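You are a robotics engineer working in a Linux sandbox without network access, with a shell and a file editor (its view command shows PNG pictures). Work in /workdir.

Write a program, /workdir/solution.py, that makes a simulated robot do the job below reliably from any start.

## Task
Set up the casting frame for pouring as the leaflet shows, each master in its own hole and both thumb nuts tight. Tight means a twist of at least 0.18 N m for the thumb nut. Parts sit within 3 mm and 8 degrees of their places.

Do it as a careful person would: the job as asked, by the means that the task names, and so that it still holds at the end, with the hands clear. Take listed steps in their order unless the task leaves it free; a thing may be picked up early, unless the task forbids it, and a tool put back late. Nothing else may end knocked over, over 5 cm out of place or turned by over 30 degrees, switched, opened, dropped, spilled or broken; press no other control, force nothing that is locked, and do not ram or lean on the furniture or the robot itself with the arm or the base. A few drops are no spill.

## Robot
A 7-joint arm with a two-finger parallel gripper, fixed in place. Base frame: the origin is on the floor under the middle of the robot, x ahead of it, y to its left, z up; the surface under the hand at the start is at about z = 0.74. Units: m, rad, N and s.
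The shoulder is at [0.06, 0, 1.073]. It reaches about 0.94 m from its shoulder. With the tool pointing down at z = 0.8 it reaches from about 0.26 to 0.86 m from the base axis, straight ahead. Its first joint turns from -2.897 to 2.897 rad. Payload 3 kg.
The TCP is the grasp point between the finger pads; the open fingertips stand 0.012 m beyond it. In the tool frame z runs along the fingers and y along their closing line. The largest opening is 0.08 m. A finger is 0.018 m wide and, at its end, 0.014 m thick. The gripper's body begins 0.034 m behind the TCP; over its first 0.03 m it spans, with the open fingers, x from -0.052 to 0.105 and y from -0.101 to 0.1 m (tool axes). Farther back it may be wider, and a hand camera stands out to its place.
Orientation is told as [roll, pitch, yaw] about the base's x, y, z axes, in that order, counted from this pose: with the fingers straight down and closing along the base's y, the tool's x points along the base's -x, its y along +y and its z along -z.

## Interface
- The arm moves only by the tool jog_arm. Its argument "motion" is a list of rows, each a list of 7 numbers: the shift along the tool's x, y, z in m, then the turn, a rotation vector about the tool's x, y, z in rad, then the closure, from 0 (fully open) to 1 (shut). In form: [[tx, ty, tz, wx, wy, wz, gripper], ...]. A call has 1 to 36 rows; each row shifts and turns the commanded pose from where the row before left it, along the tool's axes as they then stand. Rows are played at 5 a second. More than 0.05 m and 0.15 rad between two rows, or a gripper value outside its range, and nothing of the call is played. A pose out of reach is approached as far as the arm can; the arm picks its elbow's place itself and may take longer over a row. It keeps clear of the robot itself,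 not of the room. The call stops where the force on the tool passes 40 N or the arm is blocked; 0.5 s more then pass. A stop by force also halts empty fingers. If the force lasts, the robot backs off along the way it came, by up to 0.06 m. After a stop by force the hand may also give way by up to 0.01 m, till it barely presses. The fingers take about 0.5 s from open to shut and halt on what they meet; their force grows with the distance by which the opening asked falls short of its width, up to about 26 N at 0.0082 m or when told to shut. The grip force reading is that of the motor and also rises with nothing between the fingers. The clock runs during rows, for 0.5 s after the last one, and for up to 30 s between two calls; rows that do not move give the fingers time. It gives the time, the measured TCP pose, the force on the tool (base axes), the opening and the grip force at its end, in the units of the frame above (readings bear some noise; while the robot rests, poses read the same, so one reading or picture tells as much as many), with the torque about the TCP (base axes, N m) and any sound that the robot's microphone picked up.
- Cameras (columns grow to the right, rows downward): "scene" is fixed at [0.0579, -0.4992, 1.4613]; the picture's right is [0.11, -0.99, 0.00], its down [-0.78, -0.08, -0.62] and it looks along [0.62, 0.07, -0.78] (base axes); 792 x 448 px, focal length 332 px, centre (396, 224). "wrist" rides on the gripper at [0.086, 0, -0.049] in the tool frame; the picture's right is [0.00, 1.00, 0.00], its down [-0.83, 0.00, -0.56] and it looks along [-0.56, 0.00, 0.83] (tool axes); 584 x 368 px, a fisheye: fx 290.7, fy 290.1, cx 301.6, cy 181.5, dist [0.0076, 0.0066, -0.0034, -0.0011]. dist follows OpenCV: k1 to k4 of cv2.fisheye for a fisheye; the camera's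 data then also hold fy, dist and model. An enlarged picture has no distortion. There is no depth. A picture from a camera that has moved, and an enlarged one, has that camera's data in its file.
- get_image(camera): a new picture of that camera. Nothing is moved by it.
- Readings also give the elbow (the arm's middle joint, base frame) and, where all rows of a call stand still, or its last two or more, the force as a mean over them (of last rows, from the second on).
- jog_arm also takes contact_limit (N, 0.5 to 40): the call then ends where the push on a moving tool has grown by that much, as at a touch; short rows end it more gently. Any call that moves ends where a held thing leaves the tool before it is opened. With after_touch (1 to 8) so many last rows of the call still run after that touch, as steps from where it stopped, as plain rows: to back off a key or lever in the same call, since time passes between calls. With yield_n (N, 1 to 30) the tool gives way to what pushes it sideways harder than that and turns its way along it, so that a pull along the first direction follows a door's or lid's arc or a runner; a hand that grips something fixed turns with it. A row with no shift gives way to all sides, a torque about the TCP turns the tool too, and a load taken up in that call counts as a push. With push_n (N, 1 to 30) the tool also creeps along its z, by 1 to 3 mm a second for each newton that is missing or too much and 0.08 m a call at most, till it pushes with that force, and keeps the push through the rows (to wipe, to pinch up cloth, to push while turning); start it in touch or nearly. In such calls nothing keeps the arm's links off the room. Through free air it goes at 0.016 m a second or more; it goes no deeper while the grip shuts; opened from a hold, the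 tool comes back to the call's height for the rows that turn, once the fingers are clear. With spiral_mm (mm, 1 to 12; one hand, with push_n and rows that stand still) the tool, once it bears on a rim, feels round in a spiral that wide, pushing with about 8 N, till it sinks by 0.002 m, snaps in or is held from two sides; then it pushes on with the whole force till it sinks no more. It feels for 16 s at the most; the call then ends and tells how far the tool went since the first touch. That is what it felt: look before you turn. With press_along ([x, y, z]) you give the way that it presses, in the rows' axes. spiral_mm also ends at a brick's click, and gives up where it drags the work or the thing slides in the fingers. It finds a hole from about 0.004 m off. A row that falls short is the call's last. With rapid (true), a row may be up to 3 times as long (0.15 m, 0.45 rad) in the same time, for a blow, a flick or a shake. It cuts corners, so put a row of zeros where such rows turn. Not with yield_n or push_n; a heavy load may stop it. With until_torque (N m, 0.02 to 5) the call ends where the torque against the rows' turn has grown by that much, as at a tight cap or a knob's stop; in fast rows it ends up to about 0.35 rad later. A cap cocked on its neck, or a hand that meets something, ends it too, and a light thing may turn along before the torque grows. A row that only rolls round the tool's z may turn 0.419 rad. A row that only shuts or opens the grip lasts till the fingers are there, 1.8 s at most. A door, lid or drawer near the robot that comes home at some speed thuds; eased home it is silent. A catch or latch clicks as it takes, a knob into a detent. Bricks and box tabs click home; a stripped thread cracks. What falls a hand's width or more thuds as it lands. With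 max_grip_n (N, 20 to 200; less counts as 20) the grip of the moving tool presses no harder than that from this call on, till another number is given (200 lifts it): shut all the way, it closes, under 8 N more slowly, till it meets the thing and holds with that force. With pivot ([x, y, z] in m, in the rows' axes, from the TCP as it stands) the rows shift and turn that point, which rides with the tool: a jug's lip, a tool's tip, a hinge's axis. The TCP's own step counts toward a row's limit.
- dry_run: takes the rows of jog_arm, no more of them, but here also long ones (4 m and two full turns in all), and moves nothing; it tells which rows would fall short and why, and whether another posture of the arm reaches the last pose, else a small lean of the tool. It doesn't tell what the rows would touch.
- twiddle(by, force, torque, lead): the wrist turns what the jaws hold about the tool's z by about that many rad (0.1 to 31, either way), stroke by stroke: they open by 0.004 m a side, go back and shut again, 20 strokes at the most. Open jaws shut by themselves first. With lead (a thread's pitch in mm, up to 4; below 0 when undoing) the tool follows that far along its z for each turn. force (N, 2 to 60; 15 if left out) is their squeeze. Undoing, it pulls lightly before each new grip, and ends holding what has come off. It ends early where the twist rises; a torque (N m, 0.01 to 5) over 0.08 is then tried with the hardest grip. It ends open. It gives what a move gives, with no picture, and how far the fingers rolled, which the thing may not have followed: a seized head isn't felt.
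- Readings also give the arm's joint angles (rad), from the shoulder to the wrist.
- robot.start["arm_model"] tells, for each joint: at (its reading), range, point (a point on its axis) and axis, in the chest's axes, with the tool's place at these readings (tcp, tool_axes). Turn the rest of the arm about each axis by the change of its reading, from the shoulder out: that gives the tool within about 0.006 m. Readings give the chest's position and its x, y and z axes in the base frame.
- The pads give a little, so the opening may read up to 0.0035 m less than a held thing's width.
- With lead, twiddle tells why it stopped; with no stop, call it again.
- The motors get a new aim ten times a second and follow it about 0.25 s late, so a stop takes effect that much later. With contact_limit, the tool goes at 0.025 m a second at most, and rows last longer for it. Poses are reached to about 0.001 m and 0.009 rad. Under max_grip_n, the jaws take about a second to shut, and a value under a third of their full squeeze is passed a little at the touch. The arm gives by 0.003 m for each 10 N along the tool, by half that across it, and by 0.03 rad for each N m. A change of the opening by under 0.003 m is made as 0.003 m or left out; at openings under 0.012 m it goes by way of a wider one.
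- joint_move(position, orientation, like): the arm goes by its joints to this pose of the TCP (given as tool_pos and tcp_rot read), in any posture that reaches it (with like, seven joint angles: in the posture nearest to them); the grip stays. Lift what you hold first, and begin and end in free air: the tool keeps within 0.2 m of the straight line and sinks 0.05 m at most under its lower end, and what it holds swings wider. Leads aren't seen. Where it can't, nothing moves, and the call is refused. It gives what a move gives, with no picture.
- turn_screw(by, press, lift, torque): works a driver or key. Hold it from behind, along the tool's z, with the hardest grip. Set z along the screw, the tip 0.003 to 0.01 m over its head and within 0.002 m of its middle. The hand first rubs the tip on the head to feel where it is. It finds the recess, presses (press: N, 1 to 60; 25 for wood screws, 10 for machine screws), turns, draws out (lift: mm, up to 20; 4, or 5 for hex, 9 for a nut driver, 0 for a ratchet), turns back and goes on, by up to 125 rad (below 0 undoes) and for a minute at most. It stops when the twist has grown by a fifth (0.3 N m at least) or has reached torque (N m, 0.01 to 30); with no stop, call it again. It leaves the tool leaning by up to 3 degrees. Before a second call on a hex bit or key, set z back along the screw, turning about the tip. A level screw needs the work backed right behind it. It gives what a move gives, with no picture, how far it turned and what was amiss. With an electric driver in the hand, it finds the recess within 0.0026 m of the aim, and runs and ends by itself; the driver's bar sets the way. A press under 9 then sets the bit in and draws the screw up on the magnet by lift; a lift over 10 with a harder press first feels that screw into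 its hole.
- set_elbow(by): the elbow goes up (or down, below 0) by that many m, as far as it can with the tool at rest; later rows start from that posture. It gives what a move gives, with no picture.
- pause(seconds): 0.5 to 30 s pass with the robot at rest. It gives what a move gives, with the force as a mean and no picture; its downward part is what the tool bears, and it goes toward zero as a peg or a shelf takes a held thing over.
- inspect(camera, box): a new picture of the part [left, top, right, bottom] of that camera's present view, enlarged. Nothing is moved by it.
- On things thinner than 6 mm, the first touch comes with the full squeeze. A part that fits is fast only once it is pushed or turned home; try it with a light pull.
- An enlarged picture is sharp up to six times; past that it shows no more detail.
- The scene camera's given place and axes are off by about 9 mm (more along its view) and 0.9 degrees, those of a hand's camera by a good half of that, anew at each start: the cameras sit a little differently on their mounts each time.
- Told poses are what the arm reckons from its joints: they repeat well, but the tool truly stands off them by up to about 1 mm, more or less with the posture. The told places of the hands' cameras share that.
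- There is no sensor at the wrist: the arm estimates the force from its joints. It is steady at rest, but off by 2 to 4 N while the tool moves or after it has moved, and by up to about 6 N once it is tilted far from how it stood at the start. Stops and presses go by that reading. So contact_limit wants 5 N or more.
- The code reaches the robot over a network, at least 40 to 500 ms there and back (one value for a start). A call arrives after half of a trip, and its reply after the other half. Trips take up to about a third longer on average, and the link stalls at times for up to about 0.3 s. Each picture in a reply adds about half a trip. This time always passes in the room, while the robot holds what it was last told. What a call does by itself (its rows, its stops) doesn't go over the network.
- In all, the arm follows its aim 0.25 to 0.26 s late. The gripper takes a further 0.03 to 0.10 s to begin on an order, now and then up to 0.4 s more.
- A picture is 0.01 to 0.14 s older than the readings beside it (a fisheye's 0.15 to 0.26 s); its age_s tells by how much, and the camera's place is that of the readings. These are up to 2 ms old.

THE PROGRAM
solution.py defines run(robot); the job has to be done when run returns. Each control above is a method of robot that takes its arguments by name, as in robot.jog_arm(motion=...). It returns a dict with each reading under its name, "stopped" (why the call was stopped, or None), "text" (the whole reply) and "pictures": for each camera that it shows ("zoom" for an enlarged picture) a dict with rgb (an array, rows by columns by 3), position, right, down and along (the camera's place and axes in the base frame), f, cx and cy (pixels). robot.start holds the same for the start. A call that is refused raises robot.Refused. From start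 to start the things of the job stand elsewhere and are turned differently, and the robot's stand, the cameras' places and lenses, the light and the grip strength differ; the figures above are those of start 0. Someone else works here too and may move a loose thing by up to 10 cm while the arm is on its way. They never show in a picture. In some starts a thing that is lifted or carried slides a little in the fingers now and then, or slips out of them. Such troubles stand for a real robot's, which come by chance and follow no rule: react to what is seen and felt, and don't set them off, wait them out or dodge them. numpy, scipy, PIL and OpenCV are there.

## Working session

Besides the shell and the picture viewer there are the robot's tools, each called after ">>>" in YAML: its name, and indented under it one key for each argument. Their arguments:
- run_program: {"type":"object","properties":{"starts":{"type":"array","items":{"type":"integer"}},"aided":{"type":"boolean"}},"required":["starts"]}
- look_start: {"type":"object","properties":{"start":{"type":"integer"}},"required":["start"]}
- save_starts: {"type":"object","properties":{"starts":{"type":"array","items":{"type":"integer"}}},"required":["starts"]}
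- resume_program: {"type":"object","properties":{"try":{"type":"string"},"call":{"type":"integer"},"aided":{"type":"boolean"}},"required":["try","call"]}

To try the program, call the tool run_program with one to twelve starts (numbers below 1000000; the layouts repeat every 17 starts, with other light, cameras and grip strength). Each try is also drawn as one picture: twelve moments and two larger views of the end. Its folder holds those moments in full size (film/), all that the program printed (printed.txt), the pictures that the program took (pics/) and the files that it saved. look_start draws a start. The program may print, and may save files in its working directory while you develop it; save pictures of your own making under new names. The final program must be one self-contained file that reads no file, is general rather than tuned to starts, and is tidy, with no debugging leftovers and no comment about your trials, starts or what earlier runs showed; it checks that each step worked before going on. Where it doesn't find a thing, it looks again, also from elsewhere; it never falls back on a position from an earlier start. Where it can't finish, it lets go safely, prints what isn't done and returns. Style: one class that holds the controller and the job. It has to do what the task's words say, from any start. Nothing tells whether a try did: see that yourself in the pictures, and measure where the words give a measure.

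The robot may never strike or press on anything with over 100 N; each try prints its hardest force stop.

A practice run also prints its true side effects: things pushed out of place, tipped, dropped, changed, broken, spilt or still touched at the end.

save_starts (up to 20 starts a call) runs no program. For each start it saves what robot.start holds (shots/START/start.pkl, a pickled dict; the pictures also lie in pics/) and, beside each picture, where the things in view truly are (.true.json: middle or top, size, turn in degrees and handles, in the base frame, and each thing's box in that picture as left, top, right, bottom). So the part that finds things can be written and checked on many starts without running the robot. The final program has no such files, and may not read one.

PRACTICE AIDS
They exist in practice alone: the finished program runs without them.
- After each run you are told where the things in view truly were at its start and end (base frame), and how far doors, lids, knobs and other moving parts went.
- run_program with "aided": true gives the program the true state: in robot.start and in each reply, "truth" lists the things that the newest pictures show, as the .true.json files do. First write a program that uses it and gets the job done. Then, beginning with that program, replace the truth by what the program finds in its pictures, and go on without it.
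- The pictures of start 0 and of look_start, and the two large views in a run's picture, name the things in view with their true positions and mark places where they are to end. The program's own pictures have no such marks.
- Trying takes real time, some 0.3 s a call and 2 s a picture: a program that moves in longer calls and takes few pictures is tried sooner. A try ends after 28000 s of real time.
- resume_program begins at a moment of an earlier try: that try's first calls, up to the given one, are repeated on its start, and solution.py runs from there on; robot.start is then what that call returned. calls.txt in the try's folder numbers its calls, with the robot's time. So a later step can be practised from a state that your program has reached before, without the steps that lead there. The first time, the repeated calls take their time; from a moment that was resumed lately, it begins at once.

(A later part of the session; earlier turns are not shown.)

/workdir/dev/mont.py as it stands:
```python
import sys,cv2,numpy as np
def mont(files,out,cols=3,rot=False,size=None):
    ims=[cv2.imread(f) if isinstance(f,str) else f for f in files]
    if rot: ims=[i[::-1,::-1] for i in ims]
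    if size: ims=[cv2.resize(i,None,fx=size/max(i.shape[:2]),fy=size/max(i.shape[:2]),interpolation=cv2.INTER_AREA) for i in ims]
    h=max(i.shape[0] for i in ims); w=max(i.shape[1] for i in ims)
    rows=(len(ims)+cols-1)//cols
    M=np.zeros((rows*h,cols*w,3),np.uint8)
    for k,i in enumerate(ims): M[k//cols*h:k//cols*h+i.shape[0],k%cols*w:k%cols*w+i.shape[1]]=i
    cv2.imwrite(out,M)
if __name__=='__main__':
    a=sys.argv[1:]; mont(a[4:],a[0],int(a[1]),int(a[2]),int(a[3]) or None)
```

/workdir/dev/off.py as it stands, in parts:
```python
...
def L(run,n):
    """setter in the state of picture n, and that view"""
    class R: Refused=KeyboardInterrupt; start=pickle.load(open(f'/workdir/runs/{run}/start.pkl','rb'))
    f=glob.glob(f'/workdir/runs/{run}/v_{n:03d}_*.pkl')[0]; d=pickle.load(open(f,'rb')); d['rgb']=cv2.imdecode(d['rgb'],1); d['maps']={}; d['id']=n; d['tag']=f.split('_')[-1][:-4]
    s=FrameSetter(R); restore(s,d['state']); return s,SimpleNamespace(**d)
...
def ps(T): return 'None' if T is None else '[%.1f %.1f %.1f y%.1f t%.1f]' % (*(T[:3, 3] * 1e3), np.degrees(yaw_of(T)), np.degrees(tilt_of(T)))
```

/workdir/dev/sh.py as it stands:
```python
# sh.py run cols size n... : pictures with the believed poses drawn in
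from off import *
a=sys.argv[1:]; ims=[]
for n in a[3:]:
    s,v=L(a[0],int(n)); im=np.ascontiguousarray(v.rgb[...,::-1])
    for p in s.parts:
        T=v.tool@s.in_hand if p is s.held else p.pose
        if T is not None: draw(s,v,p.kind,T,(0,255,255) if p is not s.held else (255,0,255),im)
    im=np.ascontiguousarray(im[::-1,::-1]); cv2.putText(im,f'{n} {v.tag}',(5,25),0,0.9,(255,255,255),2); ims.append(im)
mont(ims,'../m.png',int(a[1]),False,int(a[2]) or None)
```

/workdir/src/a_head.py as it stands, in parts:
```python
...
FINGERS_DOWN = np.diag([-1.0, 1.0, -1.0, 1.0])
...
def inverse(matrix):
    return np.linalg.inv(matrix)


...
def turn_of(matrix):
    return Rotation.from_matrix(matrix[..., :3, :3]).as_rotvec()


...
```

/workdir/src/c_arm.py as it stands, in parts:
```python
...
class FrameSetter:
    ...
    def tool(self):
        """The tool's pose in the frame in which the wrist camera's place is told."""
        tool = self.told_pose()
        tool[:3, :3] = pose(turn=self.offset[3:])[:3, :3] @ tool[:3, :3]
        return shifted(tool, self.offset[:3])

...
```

```bash
cd /workdir && cut -c1-200 runs/033_start1030/log.txt | grep -v " lower False\| fit v\|fit_plate\|empty_hand\|is_home True" | head -120
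```

```text
 718.1 #437  ===== long wall move 0 8 real 310
 727.1 #443  fit_anew v1 [680.7 130.2 760.1 y74.5 t87.6] 0.88
 736.0 #449  fit_anew v4 [678.9 67.1 749.5 y-88.5 t1.1] 0.00
 736.0 #449  SETBACK in advance the penguin is not where it was
 768.7 #477  spot_parts v7 missing [] tilted ['penguin[781.3 -18.5 754.1 y-100.4 t97.2]', 'long wall[680.3 129.8 758.7 y74.7 t86.7]']
 768.7 #477  ===== long wall move 1 8 real 355
 787.5 #483  fit_anew v20 [680.7 130.0 759.9 y74.6 t87.5] 0.88
 787.5 #483  plan_parking long wall None
 801.8 #490       ! jog_arm stopped in row 8: the force on the tool changed by as much a force: [0.7, 0.0, 2.1] wrist_torque: [-0.2, 0.0, -0.16] width: 0.03
 813.6 #493  drag [715.4 120.7 787.5 y-15.4 t0.0] by [-10. 140.   0.] force [0.1, 0.9, -1.1]
 847.6 #521  spot_parts v23 missing [] tilted ['penguin[781.8 -18.3 753.9 y-100.1 t97.1]', 'long wall[671.6 257.3 742.4 y80.1 t89.9]']
 847.6 #521  ===== penguin move 0 2 real 417
 866.6 #527  fit_anew v36 [782.1 -18.2 754.1 y-100.6 t96.7] 0.90
 866.6 #527  plan_parking penguin at [-6.1  7.2  7.1] pitch 97 w 19.8 goal [444.0 -317.6 753.6 y-55.6 t96.7]
 882.8 #537  pick width 18.7 force [0.6, -3.3, -1.8] [-8.2  0.   9.5] [104.  -48.5 -92.1]
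 888.7 #539  measure_held [-8.   0.6 10. ] [102.9 -47.3 -92. ]
 896.1 #544       ! jog_arm stopped in row 8: the force on the tool changed by as much a force: [-0.3, 0.4, -0.4] wrist_torque: [-0.13, 0.04, -0.2] width: 0.0187
 901.9 #548  set_down 
 901.9 #548  ===== penguin move 1 2 real 447
 910.5 #554  fit_anew v41 [443.9 -317.6 754.0 y-56.4 t96.1] 0.81
 910.5 #554  plan_parking penguin at [-4.6  3.5 23.5] pitch 69 w 23.3 goal [464.1 -465.9 740.5 y-134.4 t12.0]
 929.8 #564  pick width 22.3 force [-0.4, -1.8, -2.6] [-19.9  -0.7  14. ] [  79.5  -31.9 -116.7]
 935.3 #566  measure_held [-19.3  -0.3  14.3] [  79.3  -31.4 -116.8]
 942.9 #571       ! jog_arm stopped in row 8: the force on the tool changed by as much a force: [0.0, 1.5, -1.7] wrist_torque: [-0.04, 0.39, 0.19] width: 0.0223
 952.1 #576  set_down 
 952.1 #576  ===== penguin move 2 2 real 477
 961.7 #582  fit_anew v46 [442.0 -467.4 749.4 y-153.8 t68.7] 0.61
 961.7 #582  plan_parking penguin at [-4.4  1.4 20.3] pitch 48 w 25.9 goal [424.0 -314.0 739.4 y-165.0 t0.0]
 979.6 #592  pick width 23.3 force [0.2, -2.1, -1.4] [-12.9   0.3  16.8] [  67.7   -8.9 -151.6]
 984.3 #594  measure_held [-15.1  -3.7  18.3] [  90.   -16.9 -152.1]
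 984.3 #594  SETBACK in set_down the hand has no room with the penguin as it is held
 987.1 #595  plan_parking penguin at [-10.8   1.   23.2] pitch 62 w 25.3 goal [425.2 -335.3 740.5 y173.1 t15.8]
 997.4 #601       ! jog_arm stopped in row 10: the force on the tool changed by as much  force: [2.0, 2.2, -1.4] wrist_torque: [-0.23, 0.29, 0.27] width: 0.0233
1006.8 #606  set_down 
1041.4 #633  spot_parts v51 missing [] tilted ['penguin[432.9 -331.2 754.3 y-90.5 t95.4]', 'long wall[671.9 257.2 742.4 y80.2 t90.0]']
1041.4 #633  ===== penguin move 3 2 real 536
1058.8 #639  fit_anew v64 [434.0 -330.7 753.9 y-88.3 t96.5] 0.92
1058.8 #639  plan_parking penguin at [-3.9  2.8 27.7] pitch 76 w 23.3 goal [461.9 -462.4 740.5 y-74.4 t12.0]
1076.0 #649  pick width 22.3 force [-0.9, 0.8, -1.1] [-25.6  -0.5  11.4] [  87.8  -34.4 -112. ]
1082.3 #651  measure_held [-25.6   0.2  11.3] [  88.3  -33.4 -111.8]
1089.6 #656       ! jog_arm stopped in row 8: the force on the tool changed by as much a force: [0.8, -0.1, -0.3] wrist_torque: [-0.08, -0.01, -0.05] width: 0.0223
1098.5 #661  set_down 
1098.5 #661  ===== penguin move 4 2 real 568
1109.8 #667  fit_anew v69 [479.1 -499.0 754.1 y151.1 t98.5] 0.86
1109.8 #667  plan_parking penguin at [ 8.2 -8.8 21. ] pitch 48 w 23.2 goal [349.9 -453.7 739.2 y-74.4 t12.0]
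1126.2 #677  pick width 22.5 force [-4.0, -1.0, -0.8] [ 7.7 -0.5 23.3] [ -55.3   22.8 -125. ]
1134.9 #680  measure_held [ 8.2  0.1 23.2] [ -55.1   22.6 -124.5]
1141.7 #685       ! jog_arm stopped in row 6: the force on the tool changed by as much a force: [0.4, -0.8, -1.0] wrist_torque: [-0.18, -0.02, -0.05] width: 0.0225
1151.0 #690  set_down 
1151.0 #690  ===== penguin move 5 2 real 604
1161.9 #696  fit_anew v74 [350.6 -455.1 739.6 y-74.6 t0.0] 0.91
1161.9 #696  plan_placing at [-2.9 -3.4 29.7] pitch 0 w 23.4 goal [679.0 67.5 749.4 y-90.1 t0.0]
1178.7 #706  pick width 22.5 force [0.2, -0.6, 0.0] [-4.9  0.3 29.3] [ -0.2   0.  -45.1]
1184.6 #708  measure_held [-4.7  0.4 29.3] [ -0.3   0.1 -45.5]
1191.0 #714  measure_held [-4.7  0.6 29.2] [  0.1  -0.1 -45.4]
1196.1 #718       ! jog_arm stopped in row 11: the force on the tool changed by as much  force: [1.1, -1.2, -1.5] wrist_torque: [-0.02, 0.11, 0.05] width: 0.0225
1196.1 #718  insert [-0.4 0.1 0.1 y-0.2 t0.0]
1201.5 #722  ===== penguin move 6 2 real 640
1209.6 #728  fit_anew v82 [679.2 67.6 749.3 y-90.0 t0.2] 0.91
1209.6 #728  ===== review
1219.0 #734  review []
1219.0 #734  ===== mushroom move 0 1 real 654
1227.0 #740  fit_anew v88 [689.9 36.9 764.6 y-155.0 t84.6] 0.82
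1227.0 #740  is_home False [-5.4 11.2 15.2 y-65.0 t84.6]
1227.0 #740  plan_parking mushroom at [ 7.9 -6.6  5.4] pitch 83 w 19.8 goal [493.5 -476.8 748.7 y55.0 t84.6]
1243.3 #750  pick width 18.7 force [1.6, 0.8, -2.4] [-3.7 -0.  11.4] [-29.1 -79.   32.8]
1250.1 #752  measure_held [-4.1  0.6 11.2] [-28.3 -79.8  34.1]
1257.3 #757       ! jog_arm stopped in row 9: the force on the tool changed by as much a force: [0.2, 0.6, 0.8] wrist_torque: [-0.17, 0.1, 0.0] width: 0.0187
1263.5 #761  set_down 
1263.5 #761  ===== mushroom move 1 1 real 686
1273.0 #767  fit_anew v93 [492.7 -477.4 749.0 y53.8 t84.5] 0.77
1273.0 #767  plan_parking mushroom at [ 2.3 -1.5 43.3] pitch 55 w 26.0 goal [352.0 -534.0 739.4 y15.0 t0.0]
1290.5 #777  pick width 24.1 force [-1.1, -1.2, -0.1] [-34.3   0.2  27.1] [-15.1 -53.5  29.5]
1295.6 #779  measure_held [-34.4   0.5  27.6] [-14.8 -53.2  29.4]
1302.6 #784       ! jog_arm stopped in row 6: the force on the tool changed by as much a force: [0.7, 0.3, -1.2] wrist_torque: [-0.08, 0.06, 0.09] width: 0.0241
1308.0 #788  set_down 
1308.0 #788  ===== mushroom move 2 1 real 712
1317.9 #794  fit_anew v98 [353.1 -535.4 739.6 y15.8 t0.2] 0.86
1317.9 #794  plan_placing at [-0.1 -0.1 50.4] pitch 0 w 26.0 goal [678.8 31.5 749.4 y-90.1 t0.0]
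1336.7 #804  pick width 23.7 force [-0.4, 0.4, -1.6] [-0.8 -0.2 50.9] [ -0.2  -0.4 -45. ]
1342.3 #806  measure_held [-0.7 -0.6 50.6] [ -1.   -0.6 -44.1]
1348.8 #812  measure_held [-0.7 -0.6 50.5] [ -0.9  -0.6 -44.1]
1354.1 #816       ! jog_arm stopped in row 11: the force on the tool changed by as much  force: [1.2, -0.9, -0.9] wrist_torque: [0.13, 0.26, -0.01] width: 0.0237
1354.1 #816  insert [0.2 0.7 0.3 y-0.3 t0.3]
1359.4 #820  ===== mushroom move 3 1 real 747
1367.6 #826  fit_anew v106 [679.2 31.8 749.0 y-89.4 t0.9] 0.90
1367.6 #826  ===== review
1376.7 #832  review []
1376.7 #832  ===== long wall move 2 8 real 760
1387.8 #838  fit_anew v112 [672.3 258.3 742.5 y80.2 t89.9] 0.84
1387.8 #838  plan_parking long wall at [ 0.  10.4 36. ] pitch 90 w 72.0 goal [348.0 446.0 834.4 y90.0 t90.0]
1402.3 #848  pick width 71.2 force [2.7, 0.6, -1.9] [-0.6 36.  10.9] [90.  -0.1  0.1]
1410.8 #851  measure_held [-0.1 36.  11. ] [90.  -0.1  0. ]
1418.0 #856       ! jog_arm stopped in row 6: the force on the tool changed by as much a force: [-5.6, -1.2, 0.3] wrist_torque: [-0.28, -0.09, 0.22] width: 0.0712
1424.4 #860  set_down 
1424.4 #860  ===== long wall move 3 8 real 790
1436.9 #866  fit_anew v117 [346.9 445.5 834.3 y-39.9 t90.1] 0.94
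1436.9 #866  plan_placing at [ 0.  0. 68.] pitch 35 w 6.0 goal [704.3 13.3 748.2 y89.9 t0.0]
1459.0 #876  pick width 6.1 force [0.5, 2.1, -1.2] [38.9  0.  56.4] [ 0.  34.8  0. ]
1465.3 #878  measure_held [39.2  0.1 56.2] [ 0.  34.9 -0.1]
1471.6 #884  measure_held [39.9  0.2 55.7] [ 0.  35.6 -0.1]
1477.5 #888       ! jog_arm stopped in row 13: the force on the tool changed by as much  force: [-1.5, 1.0, -1.2] wrist_torque: [-0.39, -0.08, -0.1] width: 0.0061
1477.5 #888  insert [-0.5 -0.0 -0.0 y-0.1 t0.6]
1482.8 #892  ===== long wall move 4 8 real 838
1492.5 #898  fit_anew v125 [703.9 12.6 748.7 y-90.1 t0.5] 0.84
1492.5 #898  ===== long wall move 0 9 real 844
1504.9 #904       ! joint_move  force: [-2.3, -1.8, 1.8] wrist_torque: [0.07, -0.14, 0.05] width: 0.0279 joint angles: [0.473, -0.059, 0.082, 2.576, 0.003, 0.38, -0.005]
1504.9 #904  change_posture 
1509.5 #908  fit_anew v128 [549.5 302.9 746.1 y90.5 t0.2] 0.88
1509.5 #908  plan_placing at [-9.  0. 72.] pitch 0 w 6.0 goal [613.3 14.6 748.2 y89.8 t0.0]
1522.4 #918  pick width 5.5 force [2.2, -0.9, -2.5] [-9.5 -0.  71.5] [-0.  -0.3 -0. ]
1526.2 #920  measure_held [-9.1  0.  71.5] [-0.  -0.1 -0.1]
1532.2 #926  measure_held [-9.2  0.  71.5] [-0.  -0.1 -0.1]
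1538.2 #930       ! jog_arm stopped in row 14: the force on the tool changed by as much  force: [2.6, 0.1, -2.3] wrist_torque: [-0.08, 0.02, -0.04] width: 0.0055
1538.2 #930  insert [-0.1 -1.0 1.1 y0.1 t0.3]
1543.2 #934  ===== long wall move 1 9 real 889
1551.9 #940  fit_anew v136 [613.8 14.1 748.9 y-90.2 t0.3] 0.76
1551.9 #940  ===== stand_clear
1555.6 #943  stand_clear long wall [1.8 -0.5 0.5 y0.0 t0.5] long wall [0.5 0.7 0.7 y-0.0 t0.3]
1555.6 #943  END real 897
```

```bash
cd /workdir && mkdir -p bak/c13_1 && cp src/*.py bak/c13_1/ && for r in 1033 1034; do echo == $r; cat runs/032_start$r/printed.txt; cut -c1-200 runs/032_start$r/log.txt | grep -v " lower False\| fit v\|fit_plate\|empty_hand\|is_home True" | grep -B32 -A22 "SETBACK in insert\|SETBACK in measure" | cut -c1-170; done
```

```text
== 1033
Trying again: the long wall does not go home.
The casting frame is set up.
 684.9 #378  pick width 5.7 force [0.3, 0.6, -2.4] [-8.9 -0.  67.5] [-0.   0.4  0. ]
 689.4 #380  measure_held [-9.4 -0.  67.5] [-0. -0. -0.]
 696.9 #386  measure_held [-9.1 -0.1 67.5] [-0.   0.2 -0.1]
 703.2 #390       ! jog_arm stopped in row 9: the force on the tool changed by as much a force: [0.2, 0.1, 2.8] wrist_torque: [-0.12, -0.11, 0.03] width: 0.0057
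 704.1 #391  rise 10.7
 706.8 #394  measure_held [-9.4 -0.1 67.5] [-0.  -0.1 -0.1]
 712.6 #398       ! jog_arm stopped in row 8: the force on the tool changed by as much a force: [-0.5, 0.0, 1.8] wrist_torque: [0.21, -0.25, 0.16] width: 0.0057
 713.6 #399  rise 10.5
 716.2 #402  measure_held [-9.3 -0.1 67.6] [-0.  -0.  -0.1]
 722.2 #406       ! jog_arm stopped in row 9: the force on the tool changed by as much a force: [0.1, 1.4, 1.6] wrist_torque: [-0.22, -0.07, 0.06] width: 0.0057
 723.2 #407  rise 10.8
 725.9 #410  measure_held [-9.2 -0.1 67.5] [0.  0.1 0.1]
 731.8 #414       ! jog_arm stopped in row 9: the force on the tool changed by as much a force: [-0.3, 1.7, 1.3] wrist_torque: [-0.25, -0.2, 0.3] width: 0.0057
 732.8 #415  rise 10.8
 735.2 #418  measure_held [-9.4 -0.  67.6] [-0.  -0.1  0. ]
 741.6 #422       ! jog_arm stopped in row 9: the force on the tool changed by as much a force: [-1.2, -0.8, 1.8] wrist_torque: [0.0, -0.38, 0.18] width: 0.0057
 742.5 #423  rise 10.8
 745.2 #426  measure_held [-9.6 -0.1 67.5] [-0.  -0.2  0. ]
 751.2 #430       ! jog_arm stopped in row 10: the force on the tool changed by as much  force: [-0.1, 0.2, 0.5] wrist_torque: [-0.17, -0.05, 0.2] width: 0.0057
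 752.2 #431  rise 11.2
 754.9 #434  measure_held [-9.4 -0.1 67.5] [0.  0.  0.1]
 761.0 #438       ! jog_arm stopped in row 8: the force on the tool changed by as much a force: [-1.6, -0.3, 1.0] wrist_torque: [-0.2, -0.03, 0.28] width: 0.0057
 762.0 #439  rise 10.7
 764.6 #442  measure_held [-9.2 -0.1 67.6] [-0.   0.1  0.1]
 770.4 #446       ! jog_arm stopped in row 8: the force on the tool changed by as much a force: [-0.8, -0.1, 1.6] wrist_torque: [-0.19, -0.2, 0.31] width: 0.0057
 771.3 #447  rise 10.8
 774.0 #450  measure_held [-9.2 -0.1 67.6] [-0.   0.   0.1]
 780.0 #454       ! jog_arm stopped in row 8: the force on the tool changed by as much a force: [-0.4, 1.7, 1.9] wrist_torque: [-0.5, 0.11, 0.13] width: 0.0057
 781.1 #455  rise 10.8
 783.9 #458  measure_held [-9.2 -0.1 67.6] [-0.   0.1  0. ]
 790.0 #462       ! jog_arm stopped in row 9: the force on the tool changed by as much a force: [0.4, 1.9, 1.0] wrist_torque: [-0.32, -0.28, 0.17] width: 0.0057
 790.9 #463  rise 10.8
 790.9 #463  SETBACK in insert the long wall does not go home
 793.4 #464  plan_parking long wall at [-9.3  0.1 69.5] pitch 0 w 7.7 goal [472.0 258.0 740.1 y45.0 t0.0]
 803.7 #469       ! jog_arm stopped in row 4: the force on the tool changed by as much a force: [-0.8, 0.3, 1.2] wrist_torque: [-0.1, -0.22, -0.01] width: 0.0057
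 803.7 #469  lower True miss [0.1 0.  3.1]
 809.5 #473  set_down 
 849.7 #500  spot_parts v141 missing [] tilted []
 849.7 #500  ===== review
 867.3 #506  review []
 867.3 #506  ===== long wall move 1 8 real 897
 879.6 #512  fit_anew v157 [471.6 258.8 740.0 y44.7 t0.1] 0.92
 879.6 #512  plan_placing at [-18.   0.  68.] pitch 0 w 6.0 goal [674.8 24.8 748.9 y0.9 t0.0]
 896.0 #522  pick width 5.7 force [-0.2, 1.4, -1.2] [-18.1  -0.   68.5] [-0.  0. -0.]
 900.3 #524  measure_held [-18.   -0.1  68.5] [-0.   0.1 -0.1]
 907.7 #530  measure_held [-17.9  -0.1  68.6] [-0.   0.2 -0.1]
 914.6 #534       ! jog_arm stopped in row 13: the force on the tool changed by as much  force: [-0.2, 1.4, 1.5] wrist_torque: [-0.13, 0.11, 0.18] width: 0.0057
 914.6 #534  insert [1.1 -0.1 0.3 y-0.2 t0.3]
 920.3 #538  ===== long wall move 2 8 real 938
 930.8 #544  fit_anew v165 [675.7 24.8 748.8 y1.0 t0.3] 0.94
 930.8 #544  ===== long wall move 0 9 real 945
 942.4 #550  fit_anew v168 [759.4 264.0 746.2 y86.1 t0.2] 0.90
 942.4 #550  plan_placing at [ 9.  0. 72.] pitch 0 w 6.0 goal [676.4 -65.9 748.9 y1.0 t0.0]
 960.6 #560  pick width 5.7 force [0.9, 0.8, -1.3] [ 9.  -0.  72.4] [-0. -0.  0.]
 965.3 #562  measure_held [ 9.1 -0.  72.4] [-0.   0.  -0.1]
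== 1034
Trying again: the rabbit does not sit in the fingers as it should.
Trying again: the rabbit slipped out of the fingers.
Trying again: the long wall slipped out of the fingers.
The casting frame is set up.
 243.3 #130  plan_placing at [-2.9 -3.4 29.7] pitch 0 w 23.4 goal [688.3 20.1 749.5 y-89.2 t0.0]
 260.2 #140  pick width 22.4 force [0.2, 0.1, -1.1] [-4.6  0.5 29.5] [  0.2   0.1 -45. ]
 266.1 #142  measure_held [-4.5  0.8 29.3] [  0.5   0.2 -45. ]
 272.9 #148  measure_held [-4.6  0.8 29.4] [  0.6   0.3 -45.2]
 278.9 #152       ! jog_arm stopped in row 11: the force on the tool changed by as much  force: [1.2, 0.6, -0.4] wrist_torque: [-0.13, 0.16, -0.06] width: 0.0224
 278.9 #152  insert [0.0 0.3 0.1 y0.2 t0.3]
 284.9 #156  ===== penguin move 1 2 real 371
 293.9 #162  fit_anew v54 [688.3 20.2 749.9 y-88.0 t0.1] 0.96
 293.9 #162  ===== pawn move 0 3 real 379
 307.7 #168  fit_anew v57 [679.0 -455.6 739.8 y2.7 t0.1] 0.94
 307.7 #168  plan_placing at [ 0.1 -0.  56.2] pitch 0 w 13.9 goal [689.4 -51.7 749.5 y75.9 t0.0]
 325.6 #178  pick width 13.2 force [0.6, 0.8, -3.5] [-0.8 -0.1 56.7] [-0.2  0.1 15.3]
 330.6 #180  measure_held [-0.7  0.9 56.8] [ 0.4 -0.3 15.8]
 337.7 #186  measure_held [-0.7  0.9 56.8] [ 0.4 -0.5 15.8]
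 343.8 #190       ! jog_arm stopped in row 12: the force on the tool changed by as much  force: [0.5, 0.4, 1.7] wrist_torque: [-0.05, 0.28, -0.12] width: 0.0132
 343.8 #190  insert [0.1 -0.6 0.0 y-0.0 t0.2]
 349.3 #194  ===== pawn move 1 3 real 414
 358.0 #200  fit_anew v65 [689.6 -51.4 749.0 y86.1 t0.1] 0.94
 358.0 #200  ===== cone move 0 4 real 421
 368.2 #206  fit_anew v68 [775.8 -111.5 739.8 y5.3 t0.0] 0.92
 368.2 #206  plan_placing at [-1.6  0.4 22.9] pitch 12 w 19.7 goal [648.2 19.8 749.5 y30.8 t0.0]
 384.7 #216  pick width 18.8 force [0.5, 0.6, -0.8] [ 2.7 -0.1 22.7] [ 1.3 11.9 15.2]
 388.6 #218  measure_held [ 2.9  0.2 22.7] [ 0.7 13.4 15.2]
 395.7 #224  measure_held [ 2.9  0.3 22.6] [ 1.  13.  15.4]
 401.7 #228       ! jog_arm stopped in row 11: the force on the tool changed by as much  force: [-1.0, 1.3, 1.5] wrist_torque: [-0.28, 0.14, 0.08] width: 0.0188
 401.7 #228  insert [0.3 -0.4 -0.4 y0.0 t0.1]
 407.5 #232  ===== cone move 1 4 real 457
 417.9 #238  fit_anew v76 [648.5 19.5 749.6 y33.8 t1.1] 0.83
 417.9 #238  ===== rabbit move 0 5 real 464
 429.7 #244  fit_anew v79 [537.7 -467.4 739.7 y-61.0 t0.0] 0.88
 429.7 #244  plan_placing at [-0.  -6.8 43.8] pitch 12 w 10.7 goal [649.9 -88.0 749.5 y-89.1 t0.0]
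 445.7 #254  pick width 9.2 force [1.4, 0.8, 0.0] [ 2.4  0.1 45.3] [ -9.3   9.8 -89.6]
 450.4 #256  SETBACK in measure_held the rabbit does not sit in the fingers as it should
 452.5 #257  plan_parking rabbit at [-0.1 -7.6 46.7] pitch 12 w 11.2 goal [424.0 -322.0 739.5 y-120.0 t0.0]
 454.0 #258       ! jog_arm stopped in row 5: the held thing left the tool; the commande force: [1.5, 2.3, -0.6] wrist_torque: [-0.32, 0.34, -0.24] width: 0.0 heard: thud
 454.0 #258  SETBACK in travel the rabbit slipped out of the fingers
 491.4 #286  spot_parts v84 missing [] tilted ['rabbit[553.7 -226.7 768.5 y-68.7 t101.0]', 'thumb nut[448.6 -6.2 743.6 y-164.5 t21.3]', 'thumb nut[447.6 -71.5 743.7 y-12.
 491.4 #286  ===== review
 518.4 #292  review []
 518.4 #292  ===== rabbit move 1 5 real 544
 529.0 #298  fit_anew v100 [554.3 -226.5 768.2 y-64.1 t100.1] 0.93
 529.0 #298  plan_parking rabbit at [ 7.7  1.4 18. ] pitch 62 w 25.4 goal [427.9 -318.8 740.3 y0.2 t12.0]
 555.1 #309  pick width 24.1 force [1.7, 0.2, -1.1] [-11.8  -2.8  14.6] [ -5.8 -61.8   9.9]
 563.9 #312  measure_held [-11.6  -1.8  14.3] [ -7.7 -62.2  13.8]
 571.7 #317       ! jog_arm stopped in row 7: the force on the tool changed by as much a force: [2.5, 2.1, 2.0] wrist_torque: [-0.44, 0.0, 0.18] width: 0.0241
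 581.0 #322  set_down 
 581.0 #322  ===== rabbit move 2 5 real 588
 592.0 #328  fit_anew v105 [428.9 -320.0 739.7 y1.1 t0.1] 0.93
 592.0 #328  plan_placing at [-0.6 -1.9 23.6] pitch 12 w 19.9 goal [650.1 -88.4 749.5 y-89.1 t0.0]
 612.9 #338  pick width 18.5 force [0.8, 1.3, -1.8] [ 2.9 -0.1 23.3] [ -8.    9.8 -74.7]
 618.5 #340  measure_held [ 3.6  0.4 28.4] [ -8.9  10.6 -78.4]
 625.4 #346  measure_held [ 3.5  0.4 28.5] [ -8.8  10.6 -78.3]
 632.0 #350       ! jog_arm stopped in row 13: the force on the tool changed by as much  force: [1.0, 0.4, 0.9] wrist_torque: [-0.23, 0.15, 0.08] width: 0.0185
 632.0 #350  insert [-0.4 0.8 -0.4 y-0.2 t0.2]
 638.1 #354  ===== rabbit move 3 5 real 629
```

```bash
cd /workdir && cut -c1-170 runs/032_start1033/log.txt | grep -v " lower False" | awk '$1>640 && $1<730' ; cut -c1-170 runs/032_start1033/log.txt | grep -v " lower False" | awk '$1>845 && $1<935'; grep calibrate runs/032_start1033/log.txt
```

```text
 643.7 #356  fit_anew v109 [693.9 -40.5 750.0 y3.1 t0.0] 0.90
 643.7 #356  is_home True [-0.2 -0.1 -0.1 y2.2 t0.0]
 643.7 #356  ===== review
 654.7 #362  fit_plate v112 0.80 moved [-0.2 -0.1 -0.1 y0.1 t0.0]
 654.7 #362  fit v112 0.77 moved [-0.0 -0.1 -0.3 y-0.1 t0.6]
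 654.7 #362  is_home True [-0.0 -0.1 -0.3 y0.0 t0.6]
 654.7 #362  fit v112 0.89 moved [-0.1 -0.0 -0.4 y-0.3 t0.7]
 654.7 #362  is_home True [-0.1 -0.0 -0.4 y-0.3 t0.7]
 654.7 #362  fit v112 0.94 moved [-0.3 -0.0 -0.4 y0.4 t0.2]
 654.7 #362  is_home True [-0.3 -0.0 -0.4 y0.4 t0.2]
 654.7 #362  fit v112 0.93 moved [0.1 0.1 -0.8 y0.1 t0.1]
 654.7 #362  is_home True [0.1 0.1 -0.8 y-0.0 t0.1]
 654.7 #362  fit v112 0.68 moved [0.1 -0.3 -0.5 y-0.1 t0.7]
 654.7 #362  is_home True [0.1 -0.3 -0.5 y0.0 t0.7]
 654.7 #362  fit v112 0.88 moved [0.2 0.1 -0.5 y-0.2 t0.2]
 654.7 #362  is_home True [0.2 0.1 -0.5 y-0.2 t0.2]
 654.7 #362  fit v112 0.90 moved [0.1 0.1 -0.6 y-0.4 t0.2]
 654.7 #362  is_home True [0.1 0.1 -0.6 y-0.4 t0.2]
 654.7 #362  fit v112 0.89 moved [-0.1 -0.2 -0.5 y-0.2 t0.2]
 654.7 #362  is_home True [-0.1 -0.2 -0.5 y-0.2 t0.2]
 654.7 #362  review []
 654.7 #362  ===== long wall move 0 8 real 612
 666.5 #368  fit_anew v115 [711.4 267.3 746.1 y86.1 t0.1] 0.90
 666.5 #368  plan_placing at [-9.  0. 68.] pitch 0 w 6.0 goal [674.8 24.7 748.9 y1.0 t0.0]
 673.9 #371  fit v118 0.88 moved [-0.1 -0.1 -0.0 y-0.0 t0.0]
 684.9 #378  pick width 5.7 force [0.3, 0.6, -2.4] [-8.9 -0.  67.5] [-0.   0.4  0. ]
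 689.4 #380  fit v119 0.80 moved [0.5 -0.0 -0.0 y-0.0 t0.5]
 689.4 #380  measure_held [-9.4 -0.  67.5] [-0. -0. -0.]
 689.4 #381  fit_plate v120 0.82 moved [0.1 -0.0 -0.0 y-0.0 t0.0]
 696.9 #386  fit v121 0.80 moved [0.2 -0.1 -0.0 y-0.1 t0.3]
 696.9 #386  measure_held [-9.1 -0.1 67.5] [-0.   0.2 -0.1]
 696.9 #387  fit_plate v122 0.74 moved [-0.1 0.3 -0.0 y0.0 t0.0]
 703.2 #390       ! jog_arm stopped in row 9: the force on the tool changed by as much a force: [0.2, 0.1, 2.8] wrist_torque: [-0.12, -0.11, 0.03] width: 0.0057
 704.1 #391  rise 10.7
 706.8 #394  fit v123 0.79 moved [0.5 -0.1 -0.0 y-0.1 t0.5]
 706.8 #394  measure_held [-9.4 -0.1 67.5] [-0.  -0.1 -0.1]
 706.8 #395  fit_plate v124 0.77 moved [0.1 0.0 -0.0 y0.0 t0.0]
 712.6 #398       ! jog_arm stopped in row 8: the force on the tool changed by as much a force: [-0.5, 0.0, 1.8] wrist_torque: [0.21, -0.25, 0.16] width: 0.0057
 713.6 #399  rise 10.5
 716.2 #402  fit v125 0.78 moved [0.4 -0.1 -0.0 y-0.1 t0.4]
 716.2 #402  measure_held [-9.3 -0.1 67.6] [-0.  -0.  -0.1]
 716.2 #403  fit_plate v126 0.78 moved [-0.0 -0.0 -0.1 y-0.0 t0.0]
 722.2 #406       ! jog_arm stopped in row 9: the force on the tool changed by as much a force: [0.1, 1.4, 1.6] wrist_torque: [-0.22, -0.07, 0.06] width: 0.0057
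 723.2 #407  rise 10.8
 725.9 #410  fit v127 0.79 moved [0.3 -0.1 -0.0 y0.1 t0.4]
 725.9 #410  measure_held [-9.2 -0.1 67.5] [0.  0.1 0.1]
 725.9 #411  fit_plate v128 0.78 moved [-0.0 -0.1 -0.0 y0.0 t0.0]
 849.7 #500  fit_plate v142 0.80 moved [-0.1 -0.2 -0.1 y0.0 t0.0]
 849.7 #500  spot_parts v141 missing [] tilted []
 849.7 #500  ===== review
 867.3 #506  fit_plate v154 0.78 moved [-0.1 0.1 -0.0 y-0.0 t0.0]
 867.3 #506  fit v154 0.79 moved [0.0 0.1 0.2 y-0.2 t0.4]
 867.3 #506  is_home True [0.0 0.1 0.2 y-0.0 t0.4]
 867.3 #506  fit v154 0.87 moved [-0.2 -0.0 -0.1 y0.7 t0.8]
 867.3 #506  is_home True [-0.2 -0.0 -0.1 y0.7 t0.8]
 867.3 #506  fit v154 0.88 moved [-0.3 -0.2 -0.0 y-0.1 t0.1]
 867.3 #506  is_home True [-0.3 -0.2 -0.0 y-0.1 t0.1]
 867.3 #506  fit v154 0.91 moved [0.0 0.3 -0.4 y-0.1 t0.2]
 867.3 #506  is_home True [0.0 0.3 -0.4 y-0.0 t0.2]
 867.3 #506  fit v154 0.70 moved [0.5 -0.4 -0.8 y0.0 t0.5]
 867.3 #506  is_home True [0.5 -0.4 -0.8 y0.0 t0.5]
 867.3 #506  fit v154 0.83 moved [0.1 0.3 -0.2 y0.1 t0.2]
 867.3 #506  is_home True [0.1 0.3 -0.2 y0.1 t0.2]
 867.3 #506  fit v154 0.87 moved [0.1 0.0 -0.3 y-0.9 t0.5]
 867.3 #506  is_home True [0.1 0.0 -0.3 y-0.9 t0.5]
 867.3 #506  fit v154 0.85 moved [-0.4 -0.1 -0.0 y0.9 t0.1]
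 867.3 #506  is_home True [-0.4 -0.1 -0.0 y0.9 t0.1]
 867.3 #506  review []
 867.3 #506  ===== long wall move 1 8 real 897
 879.6 #512  fit_anew v157 [471.6 258.8 740.0 y44.7 t0.1] 0.92
 879.6 #512  plan_placing at [-18.   0.  68.] pitch 0 w 6.0 goal [674.8 24.8 748.9 y0.9 t0.0]
 885.2 #515  fit v160 0.95 moved [-0.2 -0.2 0.0 y0.0 t0.1]
 896.0 #522  pick width 5.7 force [-0.2, 1.4, -1.2] [-18.1  -0.   68.5] [-0.  0. -0.]
 900.3 #524  fit v161 0.87 moved [-0.1 -0.1 -0.0 y-0.1 t0.1]
 900.3 #524  measure_held [-18.   -0.1  68.5] [-0.   0.1 -0.1]
 900.3 #525  fit_plate v162 0.80 moved [0.0 -0.2 -0.0 y0.0 t0.0]
 907.7 #530  fit v163 0.85 moved [-0.2 -0.1 -0.0 y-0.1 t0.2]
 907.7 #530  measure_held [-17.9  -0.1  68.6] [-0.   0.2 -0.1]
 907.7 #531  fit_plate v164 0.79 moved [0.1 0.5 -0.1 y-0.0 t0.0]
 914.6 #534       ! jog_arm stopped in row 13: the force on the tool changed by as much  force: [-0.2, 1.4, 1.5] wrist_torque: [-0.13, 0.11, 0.18] width: 0.0057
 914.6 #534  insert [1.1 -0.1 0.3 y-0.2 t0.3]
 920.3 #538  ===== long wall move 2 8 real 938
 930.8 #544  fit_anew v165 [675.7 24.8 748.8 y1.0 t0.3] 0.94
 930.8 #544  is_home True [0.9 -0.3 -0.1 y-0.0 t0.3]
 930.8 #544  ===== long wall move 0 9 real 945
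  42.0 #22  calibrate True n8 mount [-1.6  2.3 -4.1] [2.7 4.9 3.8] plate [675.6 -20.7 740.1 y1.0 t0.0]
```

```bash
cd /workdir && cut -c1-170 runs/032_start1033/log.txt | awk '$1>689 && $1<745' | grep -v " fit"; grep -n "" runs/032_start1033/calls.txt | sed -n 383,392p | cut -c1-400; cd dev; cat > t121.py <<'E'
from off import *
for n in (119,121,123,125,127,129,131,133,161,163):
    s,v=L('032_start1033',n)
    T=inverse(s.plate)@v.tool
    print(n,ps(T@FINGERS_DOWN),np.degrees(turn_of(T@FINGERS_DOWN)), 'wall',ps(inverse(s.plate)@v.tool@s.in_hand))
E
python3 t121.py; python3 sh.py 032_start1033 2 800 123 124 163 164
```

```text
 689.4 #380  measure_held [-9.4 -0.  67.5] [-0. -0. -0.]
 696.9 #385  lower False miss [-0.2  0.   0.3]
 696.9 #386  measure_held [-9.1 -0.1 67.5] [-0.   0.2 -0.1]
 700.5 #389  lower False miss [0.3 0.3 1.1]
 703.2 #390       ! jog_arm stopped in row 9: the force on the tool changed by as much a force: [0.2, 0.1, 2.8] wrist_torque: [-0.12, -0.11, 0.03] width: 0.0057
 704.1 #391  rise 10.7
 706.8 #393  lower False miss [ 0.2 -0.2 -0.5]
 706.8 #394  measure_held [-9.4 -0.1 67.5] [-0.  -0.1 -0.1]
 710.2 #397  lower False miss [0.6 0.5 0.5]
 712.6 #398       ! jog_arm stopped in row 8: the force on the tool changed by as much a force: [-0.5, 0.0, 1.8] wrist_torque: [0.21, -0.25, 0.16] width: 0.0057
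 713.6 #399  rise 10.5
 716.2 #401  lower False miss [ 0.1 -1.  -0.3]
 716.2 #402  measure_held [-9.3 -0.1 67.6] [-0.  -0.  -0.1]
 719.8 #405  lower False miss [ 0.1 -0.1 -0.8]
 722.2 #406       ! jog_arm stopped in row 9: the force on the tool changed by as much a force: [0.1, 1.4, 1.6] wrist_torque: [-0.22, -0.07, 0.06] width: 0.0057
 723.2 #407  rise 10.8
 725.9 #409  lower False miss [-0.7  0.8 -0.3]
 725.9 #410  measure_held [-9.2 -0.1 67.5] [0.  0.1 0.1]
 729.3 #413  lower False miss [-0.3  0.2 -0.2]
 731.8 #414       ! jog_arm stopped in row 9: the force on the tool changed by as much a force: [-0.3, 1.7, 1.3] wrist_torque: [-0.25, -0.2, 0.3] width: 0.0057
 732.8 #415  rise 10.8
 735.2 #417  lower False miss [-0.4  0.3  0.1]
 735.2 #418  measure_held [-9.4 -0.  67.6] [-0.  -0.1  0. ]
 739.1 #421  lower False miss [0.3 0.1 0.1]
 741.6 #422       ! jog_arm stopped in row 9: the force on the tool changed by as much a force: [-1.2, -0.8, 1.8] wrist_torque: [0.0, -0.38, 0.18] width: 0.0057
 742.5 #423  rise 10.8
383:383 694.0 s jog_arm
384:384 695.3 s jog_arm
385:385 696.9 s jog_arm
386:386 697.1 s get_image
387:387 697.5 s inspect
388:388 699.0 s jog_arm
389:389 700.5 s jog_arm
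390:390 703.2 s jog_arm
391:391 704.1 s jog_arm
392:392 705.2 s jog_arm
119 [-8.2 45.2 142.7 y0.4 t0.3] [-0.27 -0.19  0.39] wall [0.9 44.9 75.2 y0.4 t0.4]
121 [-9.5 45.7 89.4 y0.2 t0.0] [-0.03 -0.04  0.2 ] wall [-0.1 45.7 21.9 y0.2 t0.1]
123 [-9.3 45.2 88.9 y0.2 t0.4] [-0.38 -0.18  0.24] wall [0.0 44.7 21.4 y0.1 t0.4]
125 [-9.4 44.5 89.0 y0.2 t0.1] [0.05 0.01 0.24] wall [-0.0 44.5 21.4 y0.1 t0.1]
127 [-9.7 46.1 89.0 y-0.1 t0.2] [ 0.17  0.1  -0.06] wall [-0.6 46.2 21.5 y-0.2 t0.2]
129 [-9.8 45.9 89.4 y-0.0 t0.4] [-0.33 -0.25 -0.04] wall [-0.3 45.4 21.9 y0.0 t0.4]
131 [-9.2 45.6 88.9 y0.0 t0.1] [-0.03  0.04  0.03] wall [0.1 45.5 21.4 y0.1 t0.1]
133 [-9.4 46.3 89.9 y0.1 t0.1] [0.03 0.12 0.08] wall [-0.0 46.2 22.4 y0.1 t0.1]
161 [-18.8 46.1 143.3 y0.1 t0.4] [-0.36 -0.11  0.1 ] wall [-0.6 45.7 74.8 y0.1 t0.4]
163 [-18.0 45.6 90.0 y0.1 t0.2] [0.09 0.21 0.08] wall [-0.3 45.6 21.4 y-0.0 t0.3]
```

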